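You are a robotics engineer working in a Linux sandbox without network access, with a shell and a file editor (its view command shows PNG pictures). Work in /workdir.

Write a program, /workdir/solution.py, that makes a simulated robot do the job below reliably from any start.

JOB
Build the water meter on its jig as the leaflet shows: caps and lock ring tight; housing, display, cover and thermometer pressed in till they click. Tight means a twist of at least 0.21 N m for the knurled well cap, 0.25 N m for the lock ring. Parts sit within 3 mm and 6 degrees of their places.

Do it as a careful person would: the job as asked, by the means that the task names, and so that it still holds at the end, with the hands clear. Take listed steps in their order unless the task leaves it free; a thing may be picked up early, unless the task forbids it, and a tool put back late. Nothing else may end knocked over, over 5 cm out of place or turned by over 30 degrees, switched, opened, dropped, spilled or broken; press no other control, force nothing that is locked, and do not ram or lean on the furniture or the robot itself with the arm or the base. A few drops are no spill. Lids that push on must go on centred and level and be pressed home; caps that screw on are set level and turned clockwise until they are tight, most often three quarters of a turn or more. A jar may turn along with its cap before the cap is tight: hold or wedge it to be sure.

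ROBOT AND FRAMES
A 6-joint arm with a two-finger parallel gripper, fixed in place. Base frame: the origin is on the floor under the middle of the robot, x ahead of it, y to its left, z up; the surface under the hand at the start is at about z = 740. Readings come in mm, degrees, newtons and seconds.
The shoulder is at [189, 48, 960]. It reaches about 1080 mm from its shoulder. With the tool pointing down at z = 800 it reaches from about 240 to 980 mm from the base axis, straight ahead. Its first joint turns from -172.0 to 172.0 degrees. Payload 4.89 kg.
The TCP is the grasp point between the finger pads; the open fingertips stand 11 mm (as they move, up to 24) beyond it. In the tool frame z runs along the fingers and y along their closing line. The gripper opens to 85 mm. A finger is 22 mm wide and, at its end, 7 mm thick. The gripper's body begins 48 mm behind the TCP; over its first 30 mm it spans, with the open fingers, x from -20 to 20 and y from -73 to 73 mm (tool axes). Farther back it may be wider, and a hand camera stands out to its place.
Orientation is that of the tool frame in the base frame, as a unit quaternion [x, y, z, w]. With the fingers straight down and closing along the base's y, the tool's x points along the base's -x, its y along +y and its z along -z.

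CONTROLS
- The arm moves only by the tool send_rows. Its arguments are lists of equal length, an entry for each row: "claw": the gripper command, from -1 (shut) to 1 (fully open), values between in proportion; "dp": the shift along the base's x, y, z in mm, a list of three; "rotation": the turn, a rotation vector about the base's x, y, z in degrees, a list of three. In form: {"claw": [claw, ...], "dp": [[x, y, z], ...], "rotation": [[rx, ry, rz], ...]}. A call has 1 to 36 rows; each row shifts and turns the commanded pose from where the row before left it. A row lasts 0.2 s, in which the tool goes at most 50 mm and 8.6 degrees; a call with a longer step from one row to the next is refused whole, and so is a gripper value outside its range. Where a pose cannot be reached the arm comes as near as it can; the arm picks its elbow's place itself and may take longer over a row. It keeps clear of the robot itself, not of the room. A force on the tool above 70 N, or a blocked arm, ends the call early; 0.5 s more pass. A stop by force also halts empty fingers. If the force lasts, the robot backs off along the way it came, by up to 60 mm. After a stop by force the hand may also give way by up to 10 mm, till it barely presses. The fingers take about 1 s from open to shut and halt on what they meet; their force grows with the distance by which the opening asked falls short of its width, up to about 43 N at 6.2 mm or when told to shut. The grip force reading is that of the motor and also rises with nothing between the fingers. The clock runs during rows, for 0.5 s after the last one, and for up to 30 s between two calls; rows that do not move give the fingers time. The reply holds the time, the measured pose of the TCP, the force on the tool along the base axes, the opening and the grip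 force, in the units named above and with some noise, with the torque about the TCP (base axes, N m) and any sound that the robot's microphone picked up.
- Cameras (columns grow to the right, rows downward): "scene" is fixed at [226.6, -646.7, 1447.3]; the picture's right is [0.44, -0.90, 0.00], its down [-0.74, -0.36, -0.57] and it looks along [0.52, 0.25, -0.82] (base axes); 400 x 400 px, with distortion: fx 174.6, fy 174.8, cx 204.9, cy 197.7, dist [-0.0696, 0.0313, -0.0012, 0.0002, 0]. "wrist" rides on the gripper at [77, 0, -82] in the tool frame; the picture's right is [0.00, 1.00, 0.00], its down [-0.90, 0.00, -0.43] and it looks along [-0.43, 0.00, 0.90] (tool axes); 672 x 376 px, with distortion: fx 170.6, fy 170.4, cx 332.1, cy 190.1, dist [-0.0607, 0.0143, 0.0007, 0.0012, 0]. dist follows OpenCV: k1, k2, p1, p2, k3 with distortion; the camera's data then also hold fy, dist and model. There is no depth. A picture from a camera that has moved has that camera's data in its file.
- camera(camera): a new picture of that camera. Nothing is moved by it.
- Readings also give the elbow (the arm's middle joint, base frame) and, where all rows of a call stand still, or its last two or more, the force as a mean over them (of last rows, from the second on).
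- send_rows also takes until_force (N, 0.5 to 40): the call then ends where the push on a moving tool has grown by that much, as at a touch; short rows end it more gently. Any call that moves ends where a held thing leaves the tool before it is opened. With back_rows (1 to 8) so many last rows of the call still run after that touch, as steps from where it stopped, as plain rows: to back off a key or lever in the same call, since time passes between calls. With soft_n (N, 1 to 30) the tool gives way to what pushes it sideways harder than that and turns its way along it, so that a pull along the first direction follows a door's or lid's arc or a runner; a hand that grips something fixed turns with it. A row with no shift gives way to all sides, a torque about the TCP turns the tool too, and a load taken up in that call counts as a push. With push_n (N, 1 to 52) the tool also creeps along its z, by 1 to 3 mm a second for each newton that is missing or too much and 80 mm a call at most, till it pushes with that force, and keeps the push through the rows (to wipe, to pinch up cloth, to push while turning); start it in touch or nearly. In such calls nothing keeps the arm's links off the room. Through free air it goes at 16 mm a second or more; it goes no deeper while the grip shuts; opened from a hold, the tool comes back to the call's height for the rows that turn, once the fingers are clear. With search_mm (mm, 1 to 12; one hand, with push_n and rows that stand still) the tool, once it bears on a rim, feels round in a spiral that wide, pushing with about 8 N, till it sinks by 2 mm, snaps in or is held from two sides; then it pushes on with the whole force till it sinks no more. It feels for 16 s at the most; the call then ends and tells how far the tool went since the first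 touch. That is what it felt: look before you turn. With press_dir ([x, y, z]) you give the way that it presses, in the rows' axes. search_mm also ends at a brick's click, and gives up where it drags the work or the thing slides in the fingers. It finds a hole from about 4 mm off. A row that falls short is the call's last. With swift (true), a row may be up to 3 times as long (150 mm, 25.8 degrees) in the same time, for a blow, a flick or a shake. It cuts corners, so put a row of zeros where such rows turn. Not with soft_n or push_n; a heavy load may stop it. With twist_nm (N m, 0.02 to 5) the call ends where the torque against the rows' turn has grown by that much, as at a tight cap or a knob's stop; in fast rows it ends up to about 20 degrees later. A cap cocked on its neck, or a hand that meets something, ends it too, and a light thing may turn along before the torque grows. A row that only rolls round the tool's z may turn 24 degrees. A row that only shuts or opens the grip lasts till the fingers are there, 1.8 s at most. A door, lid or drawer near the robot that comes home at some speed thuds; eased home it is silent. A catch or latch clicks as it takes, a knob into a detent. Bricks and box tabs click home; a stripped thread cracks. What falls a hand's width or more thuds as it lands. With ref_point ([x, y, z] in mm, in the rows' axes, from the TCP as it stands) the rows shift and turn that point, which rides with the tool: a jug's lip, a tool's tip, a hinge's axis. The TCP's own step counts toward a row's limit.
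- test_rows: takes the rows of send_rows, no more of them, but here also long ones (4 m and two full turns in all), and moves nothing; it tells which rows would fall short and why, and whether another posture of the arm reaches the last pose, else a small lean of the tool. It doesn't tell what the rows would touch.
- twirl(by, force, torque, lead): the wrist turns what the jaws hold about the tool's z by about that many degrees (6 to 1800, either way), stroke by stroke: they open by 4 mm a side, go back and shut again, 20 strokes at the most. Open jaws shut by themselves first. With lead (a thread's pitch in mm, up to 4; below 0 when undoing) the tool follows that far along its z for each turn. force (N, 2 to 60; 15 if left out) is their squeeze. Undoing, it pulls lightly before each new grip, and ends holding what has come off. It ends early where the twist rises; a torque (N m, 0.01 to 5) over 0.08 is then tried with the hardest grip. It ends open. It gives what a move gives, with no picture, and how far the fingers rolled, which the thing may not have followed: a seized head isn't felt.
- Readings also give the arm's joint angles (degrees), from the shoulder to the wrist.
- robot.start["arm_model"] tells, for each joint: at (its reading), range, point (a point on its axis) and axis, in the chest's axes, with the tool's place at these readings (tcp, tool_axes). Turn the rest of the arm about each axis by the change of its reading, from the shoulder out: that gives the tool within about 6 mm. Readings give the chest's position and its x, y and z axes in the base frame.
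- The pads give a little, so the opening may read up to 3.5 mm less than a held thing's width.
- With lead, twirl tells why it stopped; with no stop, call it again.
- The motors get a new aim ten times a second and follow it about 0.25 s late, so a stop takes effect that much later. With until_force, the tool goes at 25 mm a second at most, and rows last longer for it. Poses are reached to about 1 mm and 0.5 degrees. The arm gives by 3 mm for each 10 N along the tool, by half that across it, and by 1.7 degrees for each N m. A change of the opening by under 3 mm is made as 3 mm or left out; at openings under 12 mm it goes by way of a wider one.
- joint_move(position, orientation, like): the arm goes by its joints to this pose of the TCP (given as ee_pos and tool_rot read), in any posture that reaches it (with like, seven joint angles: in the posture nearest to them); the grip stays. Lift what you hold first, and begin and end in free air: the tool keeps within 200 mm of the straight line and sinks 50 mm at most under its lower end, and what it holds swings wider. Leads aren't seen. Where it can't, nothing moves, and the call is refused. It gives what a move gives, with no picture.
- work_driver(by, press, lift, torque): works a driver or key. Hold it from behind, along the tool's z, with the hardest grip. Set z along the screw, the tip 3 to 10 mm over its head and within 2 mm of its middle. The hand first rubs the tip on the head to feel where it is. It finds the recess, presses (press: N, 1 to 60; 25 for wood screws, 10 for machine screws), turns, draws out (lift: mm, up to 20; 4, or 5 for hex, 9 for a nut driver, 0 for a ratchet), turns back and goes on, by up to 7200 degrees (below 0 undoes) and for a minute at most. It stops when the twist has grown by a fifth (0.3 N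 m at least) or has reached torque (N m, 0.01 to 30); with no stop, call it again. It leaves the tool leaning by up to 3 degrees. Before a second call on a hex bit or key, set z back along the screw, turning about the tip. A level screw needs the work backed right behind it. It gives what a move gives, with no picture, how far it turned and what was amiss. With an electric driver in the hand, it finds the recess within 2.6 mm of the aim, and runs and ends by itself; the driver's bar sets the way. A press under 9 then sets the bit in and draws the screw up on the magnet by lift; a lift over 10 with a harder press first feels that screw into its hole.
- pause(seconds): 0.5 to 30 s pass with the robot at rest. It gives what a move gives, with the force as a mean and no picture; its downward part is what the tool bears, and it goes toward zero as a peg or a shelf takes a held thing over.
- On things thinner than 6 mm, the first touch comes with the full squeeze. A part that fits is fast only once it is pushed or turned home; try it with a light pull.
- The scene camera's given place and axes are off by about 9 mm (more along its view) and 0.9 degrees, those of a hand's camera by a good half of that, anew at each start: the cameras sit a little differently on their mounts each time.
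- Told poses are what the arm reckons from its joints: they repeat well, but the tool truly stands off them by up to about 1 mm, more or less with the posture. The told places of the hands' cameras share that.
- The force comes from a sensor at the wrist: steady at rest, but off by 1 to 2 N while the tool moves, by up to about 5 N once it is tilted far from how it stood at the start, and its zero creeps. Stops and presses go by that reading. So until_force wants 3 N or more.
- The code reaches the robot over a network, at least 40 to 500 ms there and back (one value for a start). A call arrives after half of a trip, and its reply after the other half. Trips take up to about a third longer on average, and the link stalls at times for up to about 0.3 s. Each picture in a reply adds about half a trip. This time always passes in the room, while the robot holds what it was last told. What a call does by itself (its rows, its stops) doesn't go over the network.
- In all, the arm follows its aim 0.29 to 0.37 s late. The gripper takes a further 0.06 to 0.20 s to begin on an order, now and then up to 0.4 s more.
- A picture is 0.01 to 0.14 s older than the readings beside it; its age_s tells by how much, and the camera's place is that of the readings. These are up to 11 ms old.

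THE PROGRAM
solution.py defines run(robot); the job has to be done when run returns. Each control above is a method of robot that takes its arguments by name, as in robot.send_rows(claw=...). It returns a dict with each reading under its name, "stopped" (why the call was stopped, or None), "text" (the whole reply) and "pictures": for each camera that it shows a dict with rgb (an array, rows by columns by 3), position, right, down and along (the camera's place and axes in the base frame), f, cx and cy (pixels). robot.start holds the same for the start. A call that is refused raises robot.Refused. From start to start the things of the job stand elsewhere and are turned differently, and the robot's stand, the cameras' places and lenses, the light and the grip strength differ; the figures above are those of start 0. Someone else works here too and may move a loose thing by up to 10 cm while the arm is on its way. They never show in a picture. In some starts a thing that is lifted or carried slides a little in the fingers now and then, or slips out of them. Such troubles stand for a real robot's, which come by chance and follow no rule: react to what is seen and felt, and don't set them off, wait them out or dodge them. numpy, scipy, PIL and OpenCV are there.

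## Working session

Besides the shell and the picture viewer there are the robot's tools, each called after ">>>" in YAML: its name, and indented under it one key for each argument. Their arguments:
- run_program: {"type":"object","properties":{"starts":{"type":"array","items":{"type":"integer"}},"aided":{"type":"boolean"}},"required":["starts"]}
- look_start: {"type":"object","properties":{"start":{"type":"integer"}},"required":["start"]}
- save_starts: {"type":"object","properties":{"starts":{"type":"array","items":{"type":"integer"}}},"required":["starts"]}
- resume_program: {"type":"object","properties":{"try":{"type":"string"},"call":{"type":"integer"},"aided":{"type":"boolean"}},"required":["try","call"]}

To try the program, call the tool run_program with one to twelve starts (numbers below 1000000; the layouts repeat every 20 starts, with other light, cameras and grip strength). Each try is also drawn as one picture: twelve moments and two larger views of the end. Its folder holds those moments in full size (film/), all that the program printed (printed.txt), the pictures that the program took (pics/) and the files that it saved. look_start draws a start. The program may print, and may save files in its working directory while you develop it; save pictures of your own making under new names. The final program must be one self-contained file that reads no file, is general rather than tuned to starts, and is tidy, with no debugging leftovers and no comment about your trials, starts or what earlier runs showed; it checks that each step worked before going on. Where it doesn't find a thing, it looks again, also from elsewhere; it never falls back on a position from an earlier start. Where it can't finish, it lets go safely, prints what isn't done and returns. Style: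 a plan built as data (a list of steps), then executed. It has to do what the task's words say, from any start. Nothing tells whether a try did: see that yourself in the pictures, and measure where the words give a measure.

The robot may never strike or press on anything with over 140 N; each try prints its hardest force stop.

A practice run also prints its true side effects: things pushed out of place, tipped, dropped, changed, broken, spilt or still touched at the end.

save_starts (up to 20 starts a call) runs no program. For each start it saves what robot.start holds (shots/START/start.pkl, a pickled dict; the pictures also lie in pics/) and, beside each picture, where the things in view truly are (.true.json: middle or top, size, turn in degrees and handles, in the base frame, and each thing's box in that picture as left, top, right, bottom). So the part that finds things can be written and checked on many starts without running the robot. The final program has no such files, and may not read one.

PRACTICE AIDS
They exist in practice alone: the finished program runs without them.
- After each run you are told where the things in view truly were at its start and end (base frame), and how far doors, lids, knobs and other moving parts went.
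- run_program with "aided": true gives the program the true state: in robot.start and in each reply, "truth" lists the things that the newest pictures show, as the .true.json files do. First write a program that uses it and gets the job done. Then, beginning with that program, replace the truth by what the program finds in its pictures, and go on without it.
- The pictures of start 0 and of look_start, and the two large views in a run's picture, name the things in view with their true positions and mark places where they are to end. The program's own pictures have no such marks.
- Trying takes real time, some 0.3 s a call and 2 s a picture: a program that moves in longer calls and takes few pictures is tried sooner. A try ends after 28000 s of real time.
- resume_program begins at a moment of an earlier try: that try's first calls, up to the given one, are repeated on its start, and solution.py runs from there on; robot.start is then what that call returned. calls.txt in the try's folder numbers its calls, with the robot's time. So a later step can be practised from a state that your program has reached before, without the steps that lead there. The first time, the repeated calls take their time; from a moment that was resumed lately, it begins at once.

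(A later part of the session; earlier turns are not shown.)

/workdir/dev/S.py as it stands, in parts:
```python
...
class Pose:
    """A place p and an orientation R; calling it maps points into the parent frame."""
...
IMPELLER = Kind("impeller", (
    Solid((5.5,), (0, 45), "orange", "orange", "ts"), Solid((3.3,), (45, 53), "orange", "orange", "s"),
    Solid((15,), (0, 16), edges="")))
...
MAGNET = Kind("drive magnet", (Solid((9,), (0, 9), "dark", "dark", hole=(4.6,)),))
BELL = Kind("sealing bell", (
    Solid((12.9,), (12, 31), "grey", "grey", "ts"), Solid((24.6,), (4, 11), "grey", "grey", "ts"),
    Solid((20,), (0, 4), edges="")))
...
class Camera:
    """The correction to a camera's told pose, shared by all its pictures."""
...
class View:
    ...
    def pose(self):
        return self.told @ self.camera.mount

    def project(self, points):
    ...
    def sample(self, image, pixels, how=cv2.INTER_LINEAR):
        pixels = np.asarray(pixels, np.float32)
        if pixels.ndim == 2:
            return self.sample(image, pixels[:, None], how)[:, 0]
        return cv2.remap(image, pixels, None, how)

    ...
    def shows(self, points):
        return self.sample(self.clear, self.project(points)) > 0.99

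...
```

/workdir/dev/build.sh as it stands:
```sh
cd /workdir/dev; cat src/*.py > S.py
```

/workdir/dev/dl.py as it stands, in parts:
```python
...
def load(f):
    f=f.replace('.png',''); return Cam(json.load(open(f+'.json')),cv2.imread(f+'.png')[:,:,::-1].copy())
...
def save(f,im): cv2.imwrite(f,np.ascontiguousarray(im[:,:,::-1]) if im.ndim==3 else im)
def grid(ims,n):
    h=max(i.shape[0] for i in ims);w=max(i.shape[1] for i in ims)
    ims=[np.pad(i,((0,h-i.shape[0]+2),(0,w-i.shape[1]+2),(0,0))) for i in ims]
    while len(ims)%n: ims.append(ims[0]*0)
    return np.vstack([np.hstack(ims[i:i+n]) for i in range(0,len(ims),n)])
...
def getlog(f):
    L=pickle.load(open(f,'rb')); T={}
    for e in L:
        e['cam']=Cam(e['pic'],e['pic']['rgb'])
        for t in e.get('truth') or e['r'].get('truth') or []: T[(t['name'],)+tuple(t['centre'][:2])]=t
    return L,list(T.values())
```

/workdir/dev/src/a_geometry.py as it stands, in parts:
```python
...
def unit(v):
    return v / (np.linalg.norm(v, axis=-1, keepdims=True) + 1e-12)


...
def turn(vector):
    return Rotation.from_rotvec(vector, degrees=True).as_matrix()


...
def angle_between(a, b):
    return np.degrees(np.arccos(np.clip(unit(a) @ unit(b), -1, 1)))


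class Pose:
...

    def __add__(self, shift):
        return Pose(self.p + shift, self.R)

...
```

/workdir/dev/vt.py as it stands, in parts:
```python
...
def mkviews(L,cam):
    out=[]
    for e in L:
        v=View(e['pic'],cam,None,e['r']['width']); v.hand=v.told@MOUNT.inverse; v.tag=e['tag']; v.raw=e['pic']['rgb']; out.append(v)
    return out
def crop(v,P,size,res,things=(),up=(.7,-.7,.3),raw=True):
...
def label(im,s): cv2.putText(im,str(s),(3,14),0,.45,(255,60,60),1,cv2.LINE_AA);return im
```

>>> run_program:
  starts: [0,20,40]
  aided: true

```text
start 0: the program crashed; ended at 3 s after 1 calls; force stops 0; side effects: none; picture: runs/010_start0/film.png
truly, at the start (base frame, mm): mesh strainer middle [765.0, -237.0, 763.0], turned 34.0 degrees; non-return cartridge middle [814.0, -144.0, 763.0], turned -62.0 degrees; measuring chamber middle [698.0, -52.0, 763.0], turned -89.0 degrees; impeller middle [800.0, -98.0, 771.0], turned -8.0 degrees; drive magnet middle [340.0, -431.0, 748.0], turned -34.0 degrees; sealing bell middle [900.0, -139.0, 759.0], turned 39.0 degrees; shield ring middle [342.0, -505.0, 750.0], turned 55.0 degrees; lithium cell middle [331.0, -559.0, 757.0], turned 44.0 degrees; lithium cell middle [471.0, -413.0, 753.0], turned 48.0 degrees; meter circuit board middle [263.0, -547.0, 759.0], turned -136.0 degrees; knurled well cap middle [865.0, -72.0, 755.0], turned -118.0 degrees; knurled well cap middle [792.0, -203.0, 755.0], turned 45.0 degrees; lock ring middle [648.0, -121.0, 756.0], turned -138.0 degrees; head housing middle [414.0, -574.0, 763.0], turned -136.0 degrees; display block middle [475.0, -488.0, 752.0], turned 98.0 degrees; head cover middle [350.0, -637.0, 764.0], turned -136.0 degrees
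truly, at the end (base frame, mm): mesh strainer middle [765.0, -237.0, 763.0], turned 34.0 degrees; non-return cartridge middle [814.0, -144.0, 763.0], turned -62.0 degrees; measuring chamber middle [698.0, -52.0, 763.0], turned -89.0 degrees; impeller middle [800.0, -98.0, 771.0], turned -8.0 degrees; drive magnet middle [340.0, -431.0, 748.0], turned -34.0 degrees; bowl seal middle [782.0, -1.0, 752.0], turned -138.0 degrees; sealing bell middle [900.0, -139.0, 759.0], turned 39.0 degrees; shield ring middle [342.0, -505.0, 750.0], turned 55.0 degrees; lithium cell middle [331.0, -559.0, 757.0], turned 44.0 degrees; lithium cell middle [471.0, -413.0, 753.0], turned 48.0 degrees; meter circuit board middle [263.0, -547.0, 759.0], turned -136.0 degrees; knurled well cap middle [865.0, -72.0, 755.0], turned -118.0 degrees; knurled well cap middle [792.0, -203.0, 755.0], turned 45.0 degrees; lock ring middle [648.0, -121.0, 756.0], turned -138.0 degrees; head housing middle [414.0, -574.0, 763.0], turned -136.0 degrees; display block middle [475.0, -488.0, 752.0], turned 98.0 degrees
Traceback (most recent call last):
  File "/workdir/dev/xp.py", line 73, in run
    try: table[START](a)
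         ~~~~~~~~~~~~^^^
  File "solution.py", line 4, in hyst
    a.move(Pose((600,-300,900),pointing(-45))); a.move(a.aim-Z*30)
                                                       ~~~~~^~~~~
TypeError: unsupported operand type(s) for -: 'Pose' and 'float'

start 20: the program ran to its end; ended at 351 s after 122 calls; force stops 0; side effects: none; picture: runs/010_start20/film.png
truly, at the start (base frame, mm): mesh strainer middle [765.0, -236.0, 763.0], turned 34.0 degrees; non-return cartridge middle [814.0, -143.0, 763.0], turned -62.0 degrees; measuring chamber middle [698.0, -52.0, 763.0], turned -89.0 degrees; impeller middle [800.0, -98.0, 771.0], turned -8.0 degrees; drive magnet middle [340.0, -431.0, 748.0], turned -34.0 degrees; bowl seal middle [782.0, -1.0, 752.0], turned -138.0 degrees; sealing bell middle [900.0, -139.0, 759.0], turned 39.0 degrees; shield ring middle [342.0, -505.0, 750.0], turned 55.0 degrees; lithium cell middle [331.0, -559.0, 757.0], turned 44.0 degrees; lithium cell middle [471.0, -413.0, 753.0], turned 48.0 degrees; meter circuit board middle [263.0, -547.0, 759.0], turned -136.0 degrees; knurled well cap middle [865.0, -72.0, 755.0], turned -118.0 degrees; knurled well cap middle [792.0, -202.0, 755.0], turned 45.0 degrees; lock ring middle [648.0, -121.0, 756.0], turned -138.0 degrees; head housing middle [415.0, -574.0, 763.0], turned -136.0 degrees; display block middle [475.0, -488.0, 752.0], turned 98.0 degrees
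truly, at the end (base frame, mm): impeller middle [800.0, -98.0, 771.0], turned -8.0 degrees; drive magnet middle [340.0, -431.0, 748.0], turned -34.0 degrees; sealing bell middle [900.0, -139.0, 759.0], turned 39.0 degrees; shield ring middle [342.0, -505.0, 750.0], turned 55.0 degrees; lithium cell middle [331.0, -559.0, 757.0], turned 44.0 degrees; lithium cell middle [471.0, -413.0, 753.0], turned 48.0 degrees; meter circuit board middle [263.0, -547.0, 759.0], turned -136.0 degrees; knurled well cap middle [594.0, -410.0, 796.0], turned -136.0 degrees; knurled well cap middle [673.0, -331.0, 796.0], turned 30.0 degrees; lock ring middle [648.0, -121.0, 756.0], turned -138.0 degrees; head housing middle [415.0, -574.0, 763.0], turned -136.0 degrees; display block middle [475.0, -488.0, 752.0], turned 98.0 degrees; head cover middle [350.0, -637.0, 764.0], turned -136.0 degrees; plug-in thermometer middle [360.0, -382.0, 751.0], turned -32.0 degrees; meter body jig middle [633.0, -371.0, 771.0], turned -135.0 degrees; water meter leaflet middle [872.0, -430.0, 873.0], turned -135.0 degrees
4 gf 53.6 
  test t 205.7 p [-56.8   0.3  83.1] F [-2.1, 0.8, 2.1] Tz 0.21 w 30.4 gf 54.0 
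  test t 206.7 p [-56.8   0.3  83.1] F [-1.1, 0.6, 0.5] Tz 0.23 w 30.4 gf 53.8 
  test t 207.6 p [-56.8   0.3  83.1] F [-0.3, 0.2, 0.2] Tz 0.25 w 30.4 gf 53.6 
  test t 208.6 p [-56.8   0.3  83.1] F [-1.0, 1.0, 1.0] Tz 0.32 w 30.4 gf 53.6 
   true knurled well cap [-376.1  -46.9] [ 4. 26.] yaw -118.0 tilt 0
   true knurled well cap [-57.3   1.2] [45. 68.] yaw 30.0 tilt 0
knurled well cap fit [-0.62  0.67 -0.  ] -0.0 0.77
knurled well cap shut t 224.0 p [-377.1  -48.3   40.4] F [-0.3, 0.4, 0.9] Tz -0.01 w 30.4 gf 53.5  mean force: [-0.56, 0.51, 0.82]
   inhand [-0.53 -0.86 35.9 ] -> [-1.18 -0.26 35.89] [-0.3  -1.15 -0.08] 0.73 w 30.4
lower hit t 237.5 p [55.5 -0.9 87.3] F [-0.4, 0.1, 1.4] Tz 0.01 w 30.4 gf 53.6 STOP stopped in row 10: the force on the tool changed by as much 
   foot [56.3 -0.4 51.4]
   true knurled well cap [54.5  1.4] [51. 73.] yaw -119.0 tilt 0
   true knurled well cap [-57.3   1.2] [45. 68.] yaw 30.0 tilt 0
twirl t 270.1 p [55.5  0.7 85.1] F [0.4, 0.4, 0.8] Tz 0.0 w 45.1 gf 0.1  mean force: [0.33, 0.47, 0.5] fingers rolled: 450.0 strokes: 4
   true knurled well cap [54.5  1.4] [48. 71.] yaw 151.0 tilt 0
   true knurled well cap [-57.3   1.2] [45. 68.] yaw 30.0 tilt 0
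twirl t 313.1 p [55.4  1.  83. ] F [0.6, 0.0, 0.3] Tz 0.02 w 45.1 gf 0.1  mean force: [0.42, 0.11, 0.07] fingers rolled: 450.0 strokes: 4
   true knurled well cap [54.5  1.4] [46. 69.] yaw 61.0 tilt 0
   true knurled well cap [-57.3   1.2] [45. 68.] yaw 30.0 tilt 0
twirl t 341.4 p [55.4  0.9 82.6] F [0.0, 0.1, 0.3] Tz -0.01 w 45.1 gf 0.0 STOP the twist at the wrist rose to the torque asked for mean force: [-0.15, 0.24, 0.39] fingers rolled: 179.0 strokes: 4 stopped: the twist at the wrist rose to the torque asked for
   true knurled well cap [54.5  1.4] [45. 68.] yaw -131.0 tilt 0
   true knurled well cap [-57.3   1.2] [45. 68.] yaw 30.0 tilt 0
regrip t 343.5 p [55.4  0.9 82.7] F [-0.7, -0.4, 0.9] Tz 0.01 w 30.4 gf 53.5  mean force: [-0.16, 0.31, 0.69]
  test t 344.4 p [55.4  0.9 82.7] F [-1.4, -0.8, 1.2] Tz 0.2 w 30.4 gf 53.6 
  test t 345.4 p [55.4  0.9 82.7] F [-1.6, -0.4, 1.6] Tz 0.22 w 30.4 gf 54.0 
  test t 346.4 p [55.4  1.  82.7] F [-1.0, -0.1, 0.9] Tz 0.27 w 30.4 gf 54.0 
  test t 347.3 p [55.5  0.9 82.7] F [-0.2, 0.6, 0.5] Tz 0.31 w 30.4 gf 54.1 
   true knurled well cap [54.5  1.4] [45. 68.] yaw -136.0 tilt 0
   true knurled well cap [-57.3   1.2] [45. 68.] yaw 30.0 tilt 0

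start 40: the program ran to its end; ended at 232 s after 158 calls; force stops 0; side effects: none; picture: runs/010_start40/film.png
truly, at the start (base frame, mm): mesh strainer middle [765.0, -237.0, 763.0], turned 34.0 degrees; non-return cartridge middle [814.0, -144.0, 763.0], turned -62.0 degrees; measuring chamber middle [698.0, -52.0, 763.0], turned -89.0 degrees; impeller middle [800.0, -98.0, 771.0], turned -8.0 degrees; drive magnet middle [340.0, -431.0, 748.0], turned -34.0 degrees; bowl seal middle [782.0, -1.0, 752.0], turned -138.0 degrees; sealing bell middle [900.0, -139.0, 759.0], turned 39.0 degrees; shield ring middle [342.0, -505.0, 750.0], turned 55.0 degrees; lithium cell middle [331.0, -559.0, 757.0], turned 44.0 degrees; lithium cell middle [471.0, -413.0, 753.0], turned 48.0 degrees; meter circuit board middle [263.0, -547.0, 759.0], turned -136.0 degrees; knurled well cap middle [865.0, -72.0, 755.0], turned -118.0 degrees; knurled well cap middle [792.0, -203.0, 755.0], turned 45.0 degrees; lock ring middle [648.0, -121.0, 756.0], turned -138.0 degrees; head housing middle [414.0, -574.0, 763.0], turned -136.0 degrees; display block middle [475.0, -488.0, 752.0], turned 98.0 degrees
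truly, at the end (base frame, mm): mesh strainer middle [765.0, -236.0, 763.0], turned 34.0 degrees; non-return cartridge middle [814.0, -144.0, 763.0], turned -62.0 degrees; measuring chamber middle [559.0, -250.0, 759.0], turned -141.0 degrees; impeller middle [800.0, -99.0, 771.0], turned -11.0 degrees; drive magnet middle [341.0, -432.0, 748.0], turned -34.0 degrees; sealing bell middle [633.0, -371.0, 822.0], turned 39.0 degrees; shield ring middle [633.0, -371.0, 826.0], turned 56.0 degrees; lithium cell middle [331.0, -559.0, 757.0], turned 44.0 degrees; lithium cell middle [471.0, -413.0, 753.0], turned 48.0 degrees; meter circuit board middle [263.0, -547.0, 759.0], turned -136.0 degrees; knurled well cap middle [866.0, -72.0, 755.0], turned -118.0 degrees; knurled well cap middle [792.0, -203.0, 755.0], turned 45.0 degrees; lock ring middle [633.0, -371.0, 812.0], turned 70.0 degrees; head housing middle [415.0, -574.0, 763.0], turned -136.0 degrees; display block middle [475.0, -488.0, 752.0], turned 98.0 degrees; head cover middle [350.0, -637.0, 764.0], turned -136.0 degrees
l [-0.2  1.1] [62. 67.] yaw -138.0 tilt 0
drive magnet fit [ 0.45  0.65 -0.  ] -0.0 0.63
BUMP t 110.0 p [ 248.9 -164.7   39.9] F [0.3, 0.3, 1.9] Tz 0.0 w 32.0 gf 0.0 STOP stopped in row 3: the force on the tool changed by as much a
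drive magnet shut t 111.7 p [ 248.9 -164.7   40. ] F [0.4, 0.0, -0.2] Tz 0.0 w 14.0 gf 0.1  mean force: [0.32, 0.12, 0.11]
   inhand [-0.15 -0.19 35.8 ] -> [-0.21 -0.19 35.8 ] [ 0.   -0.01  0.  ] 0.0 w 14.0
lower free t 121.9 p [ -0.3   0.2 107.5] F [0.1, 0.1, 0.3] Tz 0.0 w 14.0 gf 0.1 
   foot [-0.3  0.3 71.7]
   true drive magnet [ 250.1 -163. ] [ 4. 13.] yaw -34.0 tilt 0
sealing bell fit [-1.2  2.4 -0. ] -0.0 0.51
sealing bell shut t 137.2 p [-352.4   23.5   47.9] F [0.2, -0.2, -0.3] Tz 0.0 w 26.9 gf 24.2  mean force: [0.18, -0.23, -0.06]
   inhand [ 0.86  0.65 43.7 ] -> [ 0.23  0.27 43.55] [-0.1   0.34  0.  ] 0.7 w 26.9
lower hit t 151.3 p [  0.1   0.7 111. ] F [0.5, 0.3, 0.6] Tz 0.01 w 26.9 gf 23.9 STOP stopped in row 16: the force on the tool changed by as much 
   foot [-0.6 -0.1 67.3]
   true sealing bell [-0.2  2.5] [67. 98.] yaw 39.0 tilt 0
lock ring fit [-0.29  0.72 -0.  ] -0.0 0.85
lock ring shut t 166.6 p [-187.6 -166.3   35. ] F [0.2, 0.3, 0.4] Tz 0.0 w 58.4 gf 41.6  mean force: [0.21, -0.09, 0.17]
   inhand [ 0.17 -0.35 30.8 ] -> [-0.23  0.17 31.04] [ 0.28 -0.02  0.  ] 0.77 w 58.4
lower hit t 178.1 p [ -0.3   0.5 103.8] F [0.3, -0.1, -1.4] Tz -0.02 w 58.4 gf 40.9 STOP stopped in row 9: the force on the tool changed by as much a
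   foot [ 0.1  0.3 73. ]
   true lock ring [-0.2  1.1] [72. 97.] yaw -138.0 tilt 1
   true display block [194.9 -28.6] [ 4. 21.] yaw 98.0 tilt 0
twirl t 201.0 p [ -0.4   0.8 107.6] F [0.5, -0.4, 0.0] Tz -0.01 w 26.9 gf 42.2 STOP the grip shut on nothing mean force: [0.52, -1.01, 0.52] fingers rolled: 150.0 strokes: 2 stopped: the grip shut on nothing
   true lock ring [0.5 0.4] [60. 84.] yaw 70.0 tilt 0
   true display block [194.9 -28.6] [ 4. 21.] yaw 98.0 tilt 0
   true lock ring [0.5 0.4] [60. 84.] yaw 70.0 tilt 0
shield ring fit [ 0.77  1.31 -0.  ] 0.0 0.72
shield ring shut t 214.9 p [ 299.4 -110.9   31. ] F [0.2, 0.4, 0.1] Tz 0.01 w 33.1 gf 20.0  mean force: [0.46, 0.35, 0.26]
   inhand [-0.02 -0.1  26.8 ] -> [-0.14  0.13 26.71] [ 0.03  1.02 -0.  ] 0.7 w 33.1
lower hit t 228.7 p [  0.2   0.1 107. ] F [0.7, -0.2, 0.5] Tz -0.02 w 33.1 gf 20.0 STOP stopped in row 13: the force on the tool changed by as much 
   foot [ 0.3  0.  80.2]
   true shield ring [0.5 0.4] [80. 92.] yaw 56.0 tilt 0
```

```bash
cd /workdir/runs; head -32 010_start20/printed.txt | cut -c1-200; head -28 010_start40/printed.txt | cut -c1-200
```

```text
jig [ 631.6  -370.58  739.5 ] -135.12136474968523 mount [-0.01  0.81  0.31] [ 0.22 -0.17 -0.06]
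mesh strainer fit [-1.77  1.23 -0.  ] -0.0 0.66
mesh strainer shut t 29.7 p [-188.6   -2.4   57.6] F [0.5, 0.5, 0.5] Tz 0.0 w 14.7 gf 25.9  mean force: [0.46, 0.37, 0.38]
   inhand [ 0.42 -0.19 53.1 ] -> [-0.28 -0.29 53.03] [ 0.18 -0.41  0.01] 0.85 w 14.7
lower hit t 42.0 p [-56.5  -0.   79.5] F [0.5, 0.3, 1.2] Tz 0.02 w 14.7 gf 25.8 STOP stopped in row 16: the force on the tool changed by as much 
   foot [-56.2  -0.3  26.4]
   true mesh strainer [-56.6   1.9] [26. 64.] yaw 34.0 tilt 0
non-return cartridge fit [-0.94  0.48 -0.  ] -0.0 0.73
non-return cartridge shut t 56.5 p [-288.5  -33.5   57.7] F [0.4, -0.2, 0.9] Tz 0.01 w 14.7 gf 21.6  mean force: [0.3, 0.0, 0.9]
   inhand [-0.86  0.3  53.2 ] -> [-1.06  0.18 53.17] [ 0.06 -1.25  0.02] 0.71 w 14.7
lower hit t 70.8 p [56.  -0.3 79.6] F [0.1, 0.6, 1.0] Tz 0.01 w 14.7 gf 21.2 STOP stopped in row 16: the force on the tool changed by as much 
   foot [55.7  0.4 26.4]
   true non-return cartridge [55.9  1.4] [26. 64.] yaw -61.0 tilt 0
knurled well cap fit [-1.32  1.09  0.  ] -0.0 0.7
knurled well cap shut t 85.9 p [-231.9   -6.3   41. ] F [0.5, -0.1, 1.0] Tz 0.01 w 30.8 gf 53.9  mean force: [0.55, -0.02, 0.81]
   inhand [ 0.9  -0.21 36.5 ] -> [ 0.24 -0.03 36.4 ] [ 0.01 -1.18  0.  ] 0.81 w 30.8
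lower hit t 95.4 p [-56.1   0.6  87.4] F [-0.4, 0.4, 0.5] Tz -0.01 w 30.8 gf 54.1 STOP stopped in row 10: the force on the tool changed by as much 
   foot [-56.   -0.4  50.9]
   true knurled well cap [-376.1  -46.9] [ 4. 26.] yaw -118.0 tilt 0
   true knurled well cap [-57.3   1.2] [51. 73.] yaw 45.0 tilt 0
twirl t 128.1 p [-55.8   0.6  85. ] F [0.1, 0.2, 0.5] Tz -0.01 w 46.0 gf 0.1  mean force: [0.22, 0.13, 0.35] fingers rolled: 450.0 strokes: 4
   true knurled well cap [-376.1  -46.9] [ 4. 26.] yaw -118.0 tilt 0
   true knurled well cap [-57.3   1.2] [48. 71.] yaw -45.0 tilt 0
twirl t 172.3 p [-56.6   0.6  83.4] F [-0.3, 0.1, 0.6] Tz 0.0 w 46.0 gf 0.1  mean force: [-0.19, 0.17, 0.45] fingers rolled: 450.0 strokes: 4
   true knurled well cap [-376.1  -46.9] [ 4. 26.] yaw -118.0 tilt 0
   true knurled well cap [-57.3   1.2] [46. 69.] yaw -134.0 tilt 0
twirl t 200.7 p [-56.8   0.2  83. ] F [-0.5, 0.3, 0.3] Tz -0.01 w 46.4 gf 0.0 STOP the twist at the wrist rose to the torque asked for mean force: [-0.32, 0.17, 0.23] fingers rolled: 176.0 strokes: 4 
   true knurled well cap [-376.1  -46.9] [ 4. 26.] yaw -118.0 tilt 0
   true knurled well cap [-57.3   1.2] [45. 68.] yaw 38.0 tilt 0
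regrip t 202.8 p [-56.8   0.2  83.1] F [-0.2, 0.0, 0.4] Tz -0.05 w 30.4 gf 53.5  mean force: [-0.3, 0.33, 0.46]
  test t 203.8 p [-56.8   0.2  83.1] F [0.2, 0.6, 0.5] Tz 0.21 w 30.4 gf 54.0 
  test t 204.8 p [-56.8   0.2  83.1] F [-0.7, 0.5, 0.7] Tz 0.23 w 30.4 gf 53.6 
jig [ 633.07 -370.39  739.76] -134.99550969015561 mount [1.17 3.68 0.16] [ 0.46 -0.31 -0.13]
measuring chamber fit [0.21 1.19 0.  ] -0.0 0.9
measuring chamber shut t 27.5 p [-272.5 -179.8   57.7] F [0.0, 0.3, 0.3] Tz 0.0 w 38.4 gf 19.2  mean force: [-0.05, 0.21, 0.38]
   inhand [ 0.17 -0.33 53.5 ] -> [-0.68  0.03 53.64] [ 0.38 -0.98  0.08] 0.81 w 38.4
lower hit t 39.5 p [  0.4   1.  113.2] F [-0.3, 0.0, -0.2] Tz 0.0 w 38.4 gf 18.7 STOP stopped in row 5: the force on the tool changed by as much a
   foot [ 0.7  0.9 59.7]
   true measuring chamber [ 1.2 -0.3] [34. 72.] yaw -88.0 tilt 0
impeller fit [ 0.8  -0.23  0.  ] 0.0 0.48
impeller shut t 53.8 p [-310.9  -73.9   72.6] F [-0.5, -0.3, 2.9] Tz -0.01 w 7.6 gf 0.4  mean force: [-0.34, -0.15, 2.68]
   inhand [-0.04  0.32 68.4 ] -> [-0.04  0.32 68.4 ] [-0. -0.  0.] 0.0 w 7.6
lower free t 69.6 p [ 0.1 -0.7 90.8] F [0.4, 0.5, 0.3] Tz 0.02 w 7.6 gf 0.0 
   foot [-0.2 -0.8 22.4]
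   true impeller [-309.9  -73.8] [ 4. 58.] yaw -11.0 tilt 0
bowl seal fit [-0.33  0.69 -0.  ] -0.0 0.76
bowl seal shut t 85.3 p [-366.6 -156.5   32.3] F [0.1, 0.3, 0.4] Tz 0.0 w 49.9 gf 19.4  mean force: [-0.15, 0.25, 0.28]
   inhand [ 0.05  0.21 22.1 ] -> [ 0.05  0.26 22.17] [-0.01  0.77  0.  ] 0.65 w 49.9
lower hit t 96.5 p [ 0.1  0.5 84.4] F [0.4, -0.1, 0.4] Tz 0.0 w 49.9 gf 19.9 STOP stopped in row 8: the force on the tool changed by as much a
   foot [-0.1  0.4 62.3]
   true bowl seal [-0.2  1.1] [62. 67.] yaw -138.0 tilt 0
drive magnet fit [ 0.45  0.65 -0.  ] -0.0 0.63
BUMP t 110.0 p [ 248.9 -164.7   39.9] F [0.3, 0.3, 1.9] Tz 0.0 w 32.0 gf 0.0 STOP stopped in row 3: the force on the tool changed by as much a
drive magnet shut t 111.7 p [ 248.9 -164.7   40. ] F [0.4, 0.0, -0.2] Tz 0.0 w 14.0 gf 0.1  mean force: [0.32, 0.12, 0.11]
   inhand [-0.15 -0.19 35.8 ] -> [-0.21 -0.19 35.8 ] [ 0.   -0.01  0.  ] 0.0 w 14.0
lower free t 121.9 p [ -0.3   0.2 107.5] F [0.1, 0.1, 0.3] Tz 0.0 w 14.0 gf 0.1 
   foot [-0.3  0.3 71.7]
   true drive magnet [ 250.1 -163. ] [ 4. 13.] yaw -34.0 tilt 0
sealing bell fit [-1.2  2.4 -0. ] -0.0 0.51
sealing bell shut t 137.2 p [-352.4   23.5   47.9] F [0.2, -0.2, -0.3] Tz 0.0 w 26.9 gf 24.2  mean force: [0.18, -0.23, -0.06]
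```

View /workdir/runs/010_start40/film.png

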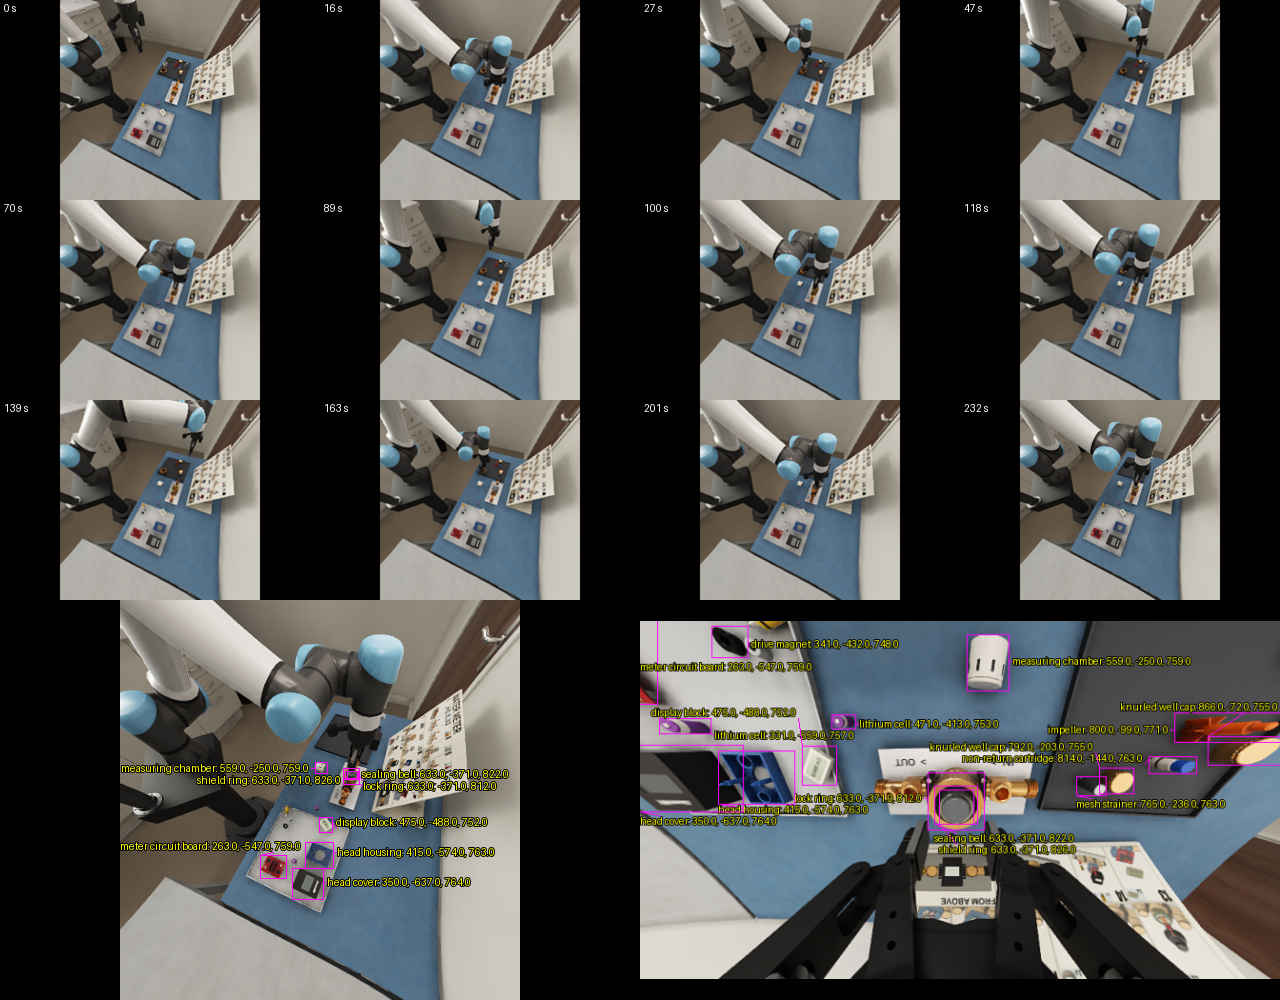

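```bash
cd /workdir/dev; cat > sheet.py <<'E'
"""sheet.py run start pattern [size] : crops round the fingertips of logged pictures"""
from vt import *
import sys,re,glob
run,start,pat=int(sys.argv[1]),sys.argv[2],sys.argv[3]; size=float(sys.argv[4]) if len(sys.argv)>4 else 110
L=pickle.load(open(glob.glob(f'../runs/{run:03d}_start{start}/log.pkl')[0],'rb')); cam=Camera()
try: p,y,mp,mR=pickle.load(open(f'cal_{start}.pk','rb')); cam.mount=Pose(mp,mR)
except: pass
ims=[]
for i,v in enumerate(mkviews(L,cam)):
    if re.search(pat,v.tag):
        d=75 if re.search('over|done',v.tag) else 40
        ims.append(label(crop(v,v.hand((0,0,d)),size,size/240,up=-v.hand.R[:,2]),f'{i} {v.tag}'))
dl.save('a.png',dl.grid(ims,min(6,len(ims))))
E
python sheet.py 10 40 'over|held|above|done|ring'
```

```text
(no output)
```

View /workdir/dev/a.png

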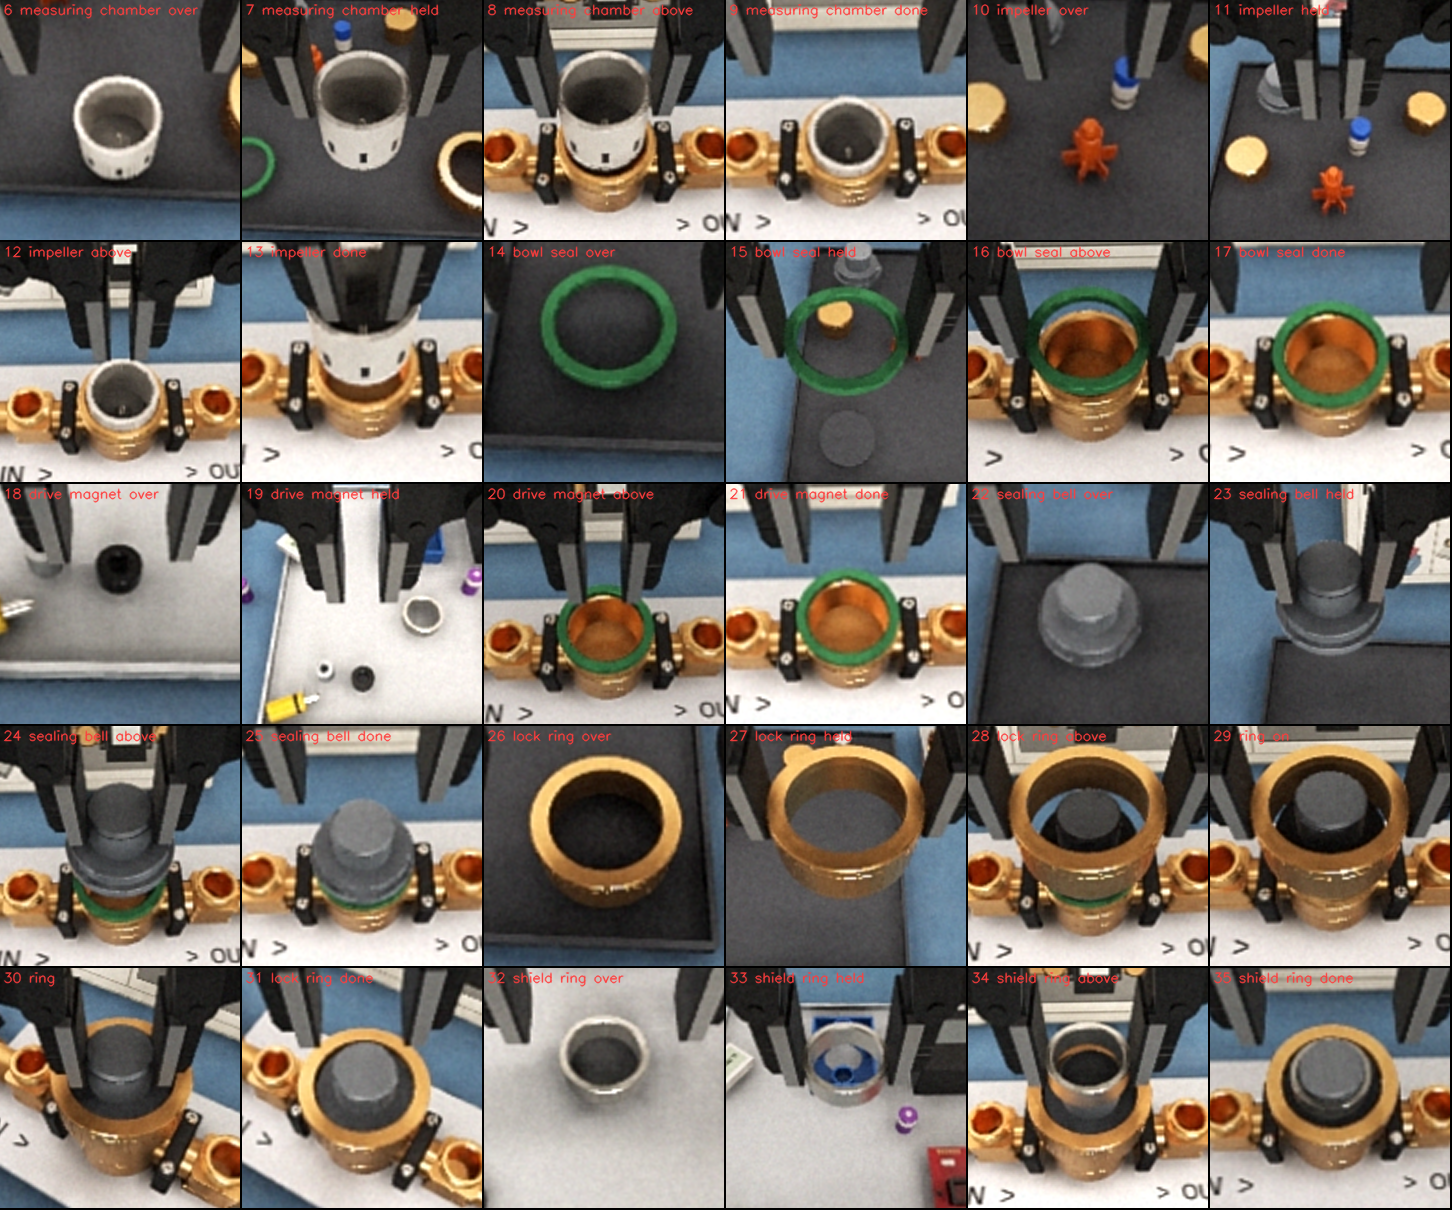

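```bash
cd /workdir/dev; sed -i 's/    def __add__(self, shift):/    def __sub__(self, shift):\n        return Pose(self.p - shift, self.R)\n\n    def __add__(self, shift):/' src/a_geometry.py; sh build.sh; cat > t3.py <<'E'
from vt import *
import glob
L,T=dl.getlog(glob.glob('../runs/006_*/log.pkl')[0]); cam=Camera(); cam.mount=Pose((-3.1,-1.1,-1.7),turn((-.3,.4,.03)))
V=mkviews(L,cam); ims=[]
for name,K in (('impeller',IMPELLER),('sealing bell',BELL),('plug-in thermometer',None),('drive magnet',MAGNET)):
    if K is None: continue
    t=[t for t in T if t['name']==name][0]; P=np.array(t['centre'])
    c=[v for v in V if v.shows(P[None])[0] and np.linalg.norm(v.pose.p-P)<230]
    c.sort(key=lambda v:(v.pose.p-P)[2]*2+np.linalg.norm(v.pose.p-P))
    for v in c[:3]:
        d=unit((P-v.pose.p)*(1,1,0));u=np.cross(d,Z);foot=np.array([*P[:2],t['foot_top_z'][0]])
        a,b=np.meshgrid(np.arange(-32,32,.16),np.arange(62,-12,-.16))
        im=v.sample(v.raw,v.project(foot+a[...,None]*u+b[...,None]*Z),cv2.INTER_CUBIC).copy()
        for z in range(0,61,10): im[int((62-z)/.16),::6]=(0,255,0)
        for x in range(-30,31,10): im[::6,int((32+x)/.16)]=(0,255,0)
        ims.append(label(im,'el %.0f d %.0f'%(90-angle_between(v.pose.p-P,Z),np.linalg.norm(v.pose.p-P))))
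dl.save('a.png',dl.grid(ims[:6],3))
E
python t3.py
```

```text
Traceback (most recent call last):
  File "/workdir/dev/t3.py", line 7, in <module>
    t=[t for t in T if t['name']==name][0]; P=np.array(t['centre'])
      ~~~~~~~~~~~~~~~~~~~~~~~~~~~~~~~~~^^^
IndexError: list index out of range
```

View /workdir/dev/a.png

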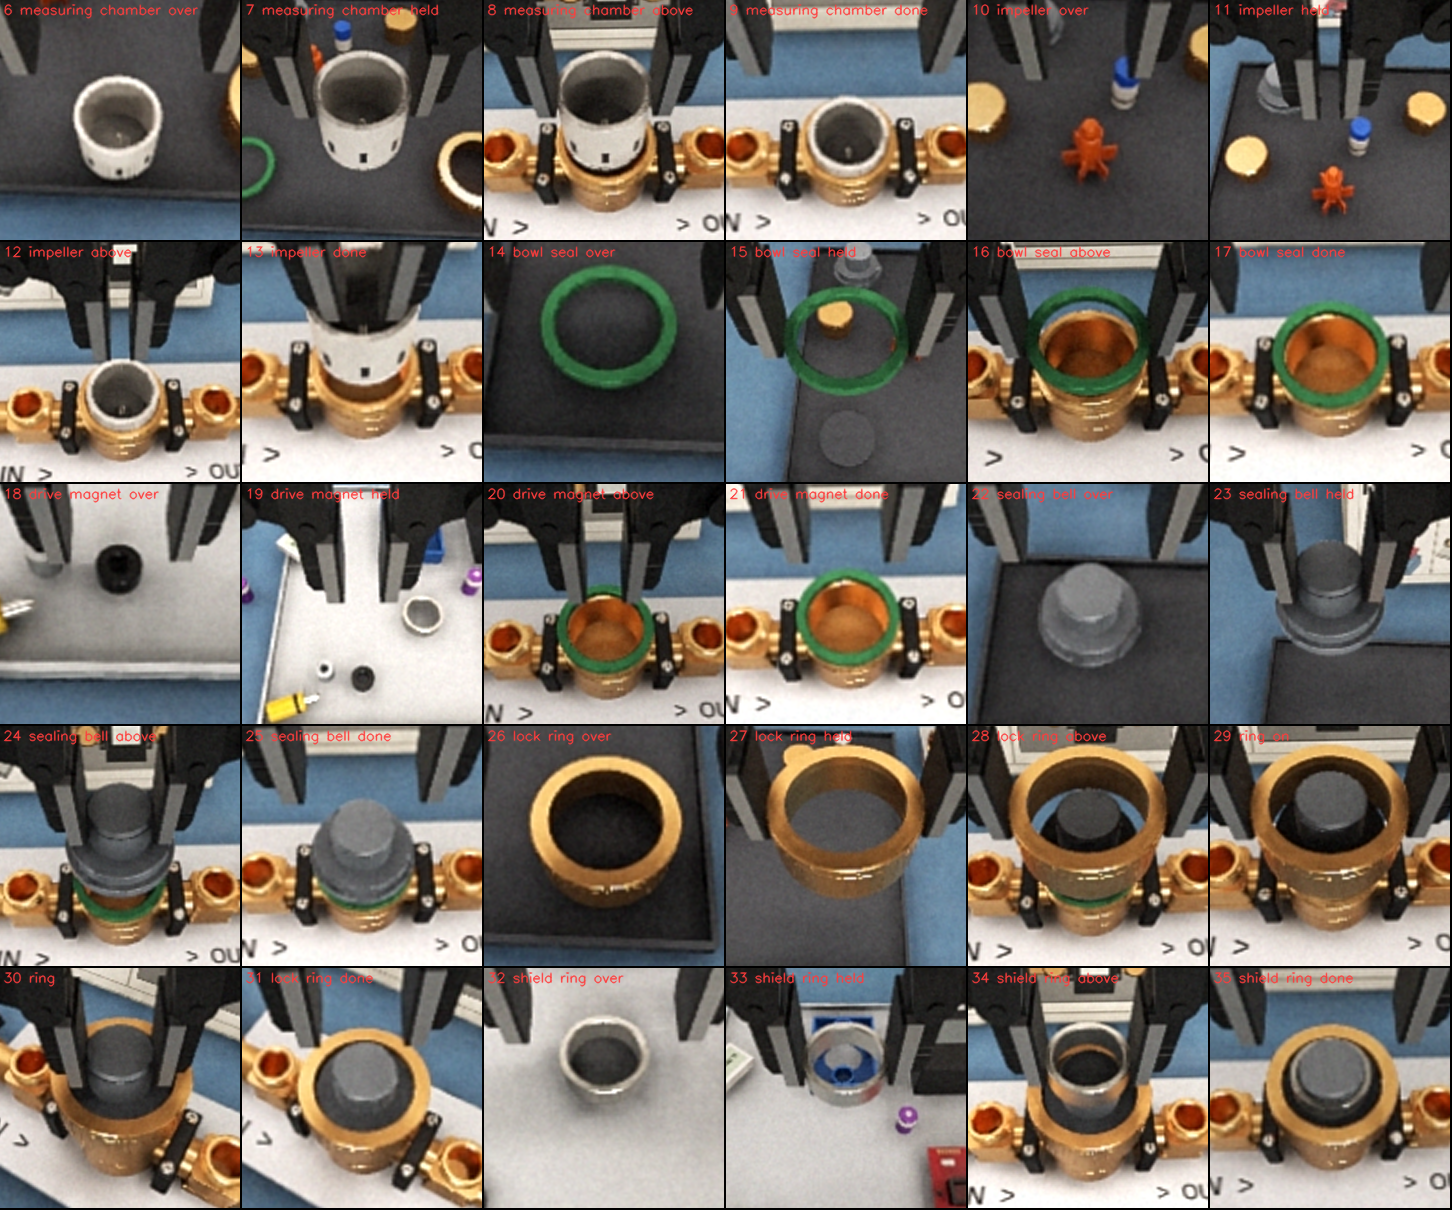

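```bash
cd /workdir/dev; python - <<'E'
import re
s=open('t3.py').read()
s=s.replace("V=mkviews(L,cam)","import json\nfor f in glob.glob('../shots/2/pics/*.true.json'):\n    j=json.load(open(f)); T+=j if isinstance(j,list) else j.get('things',[])\nV=mkviews(L,cam)")
open('t3.py','w').write(s)
E
rm a.png; python t3.py && echo ok
```

```text
ok
```

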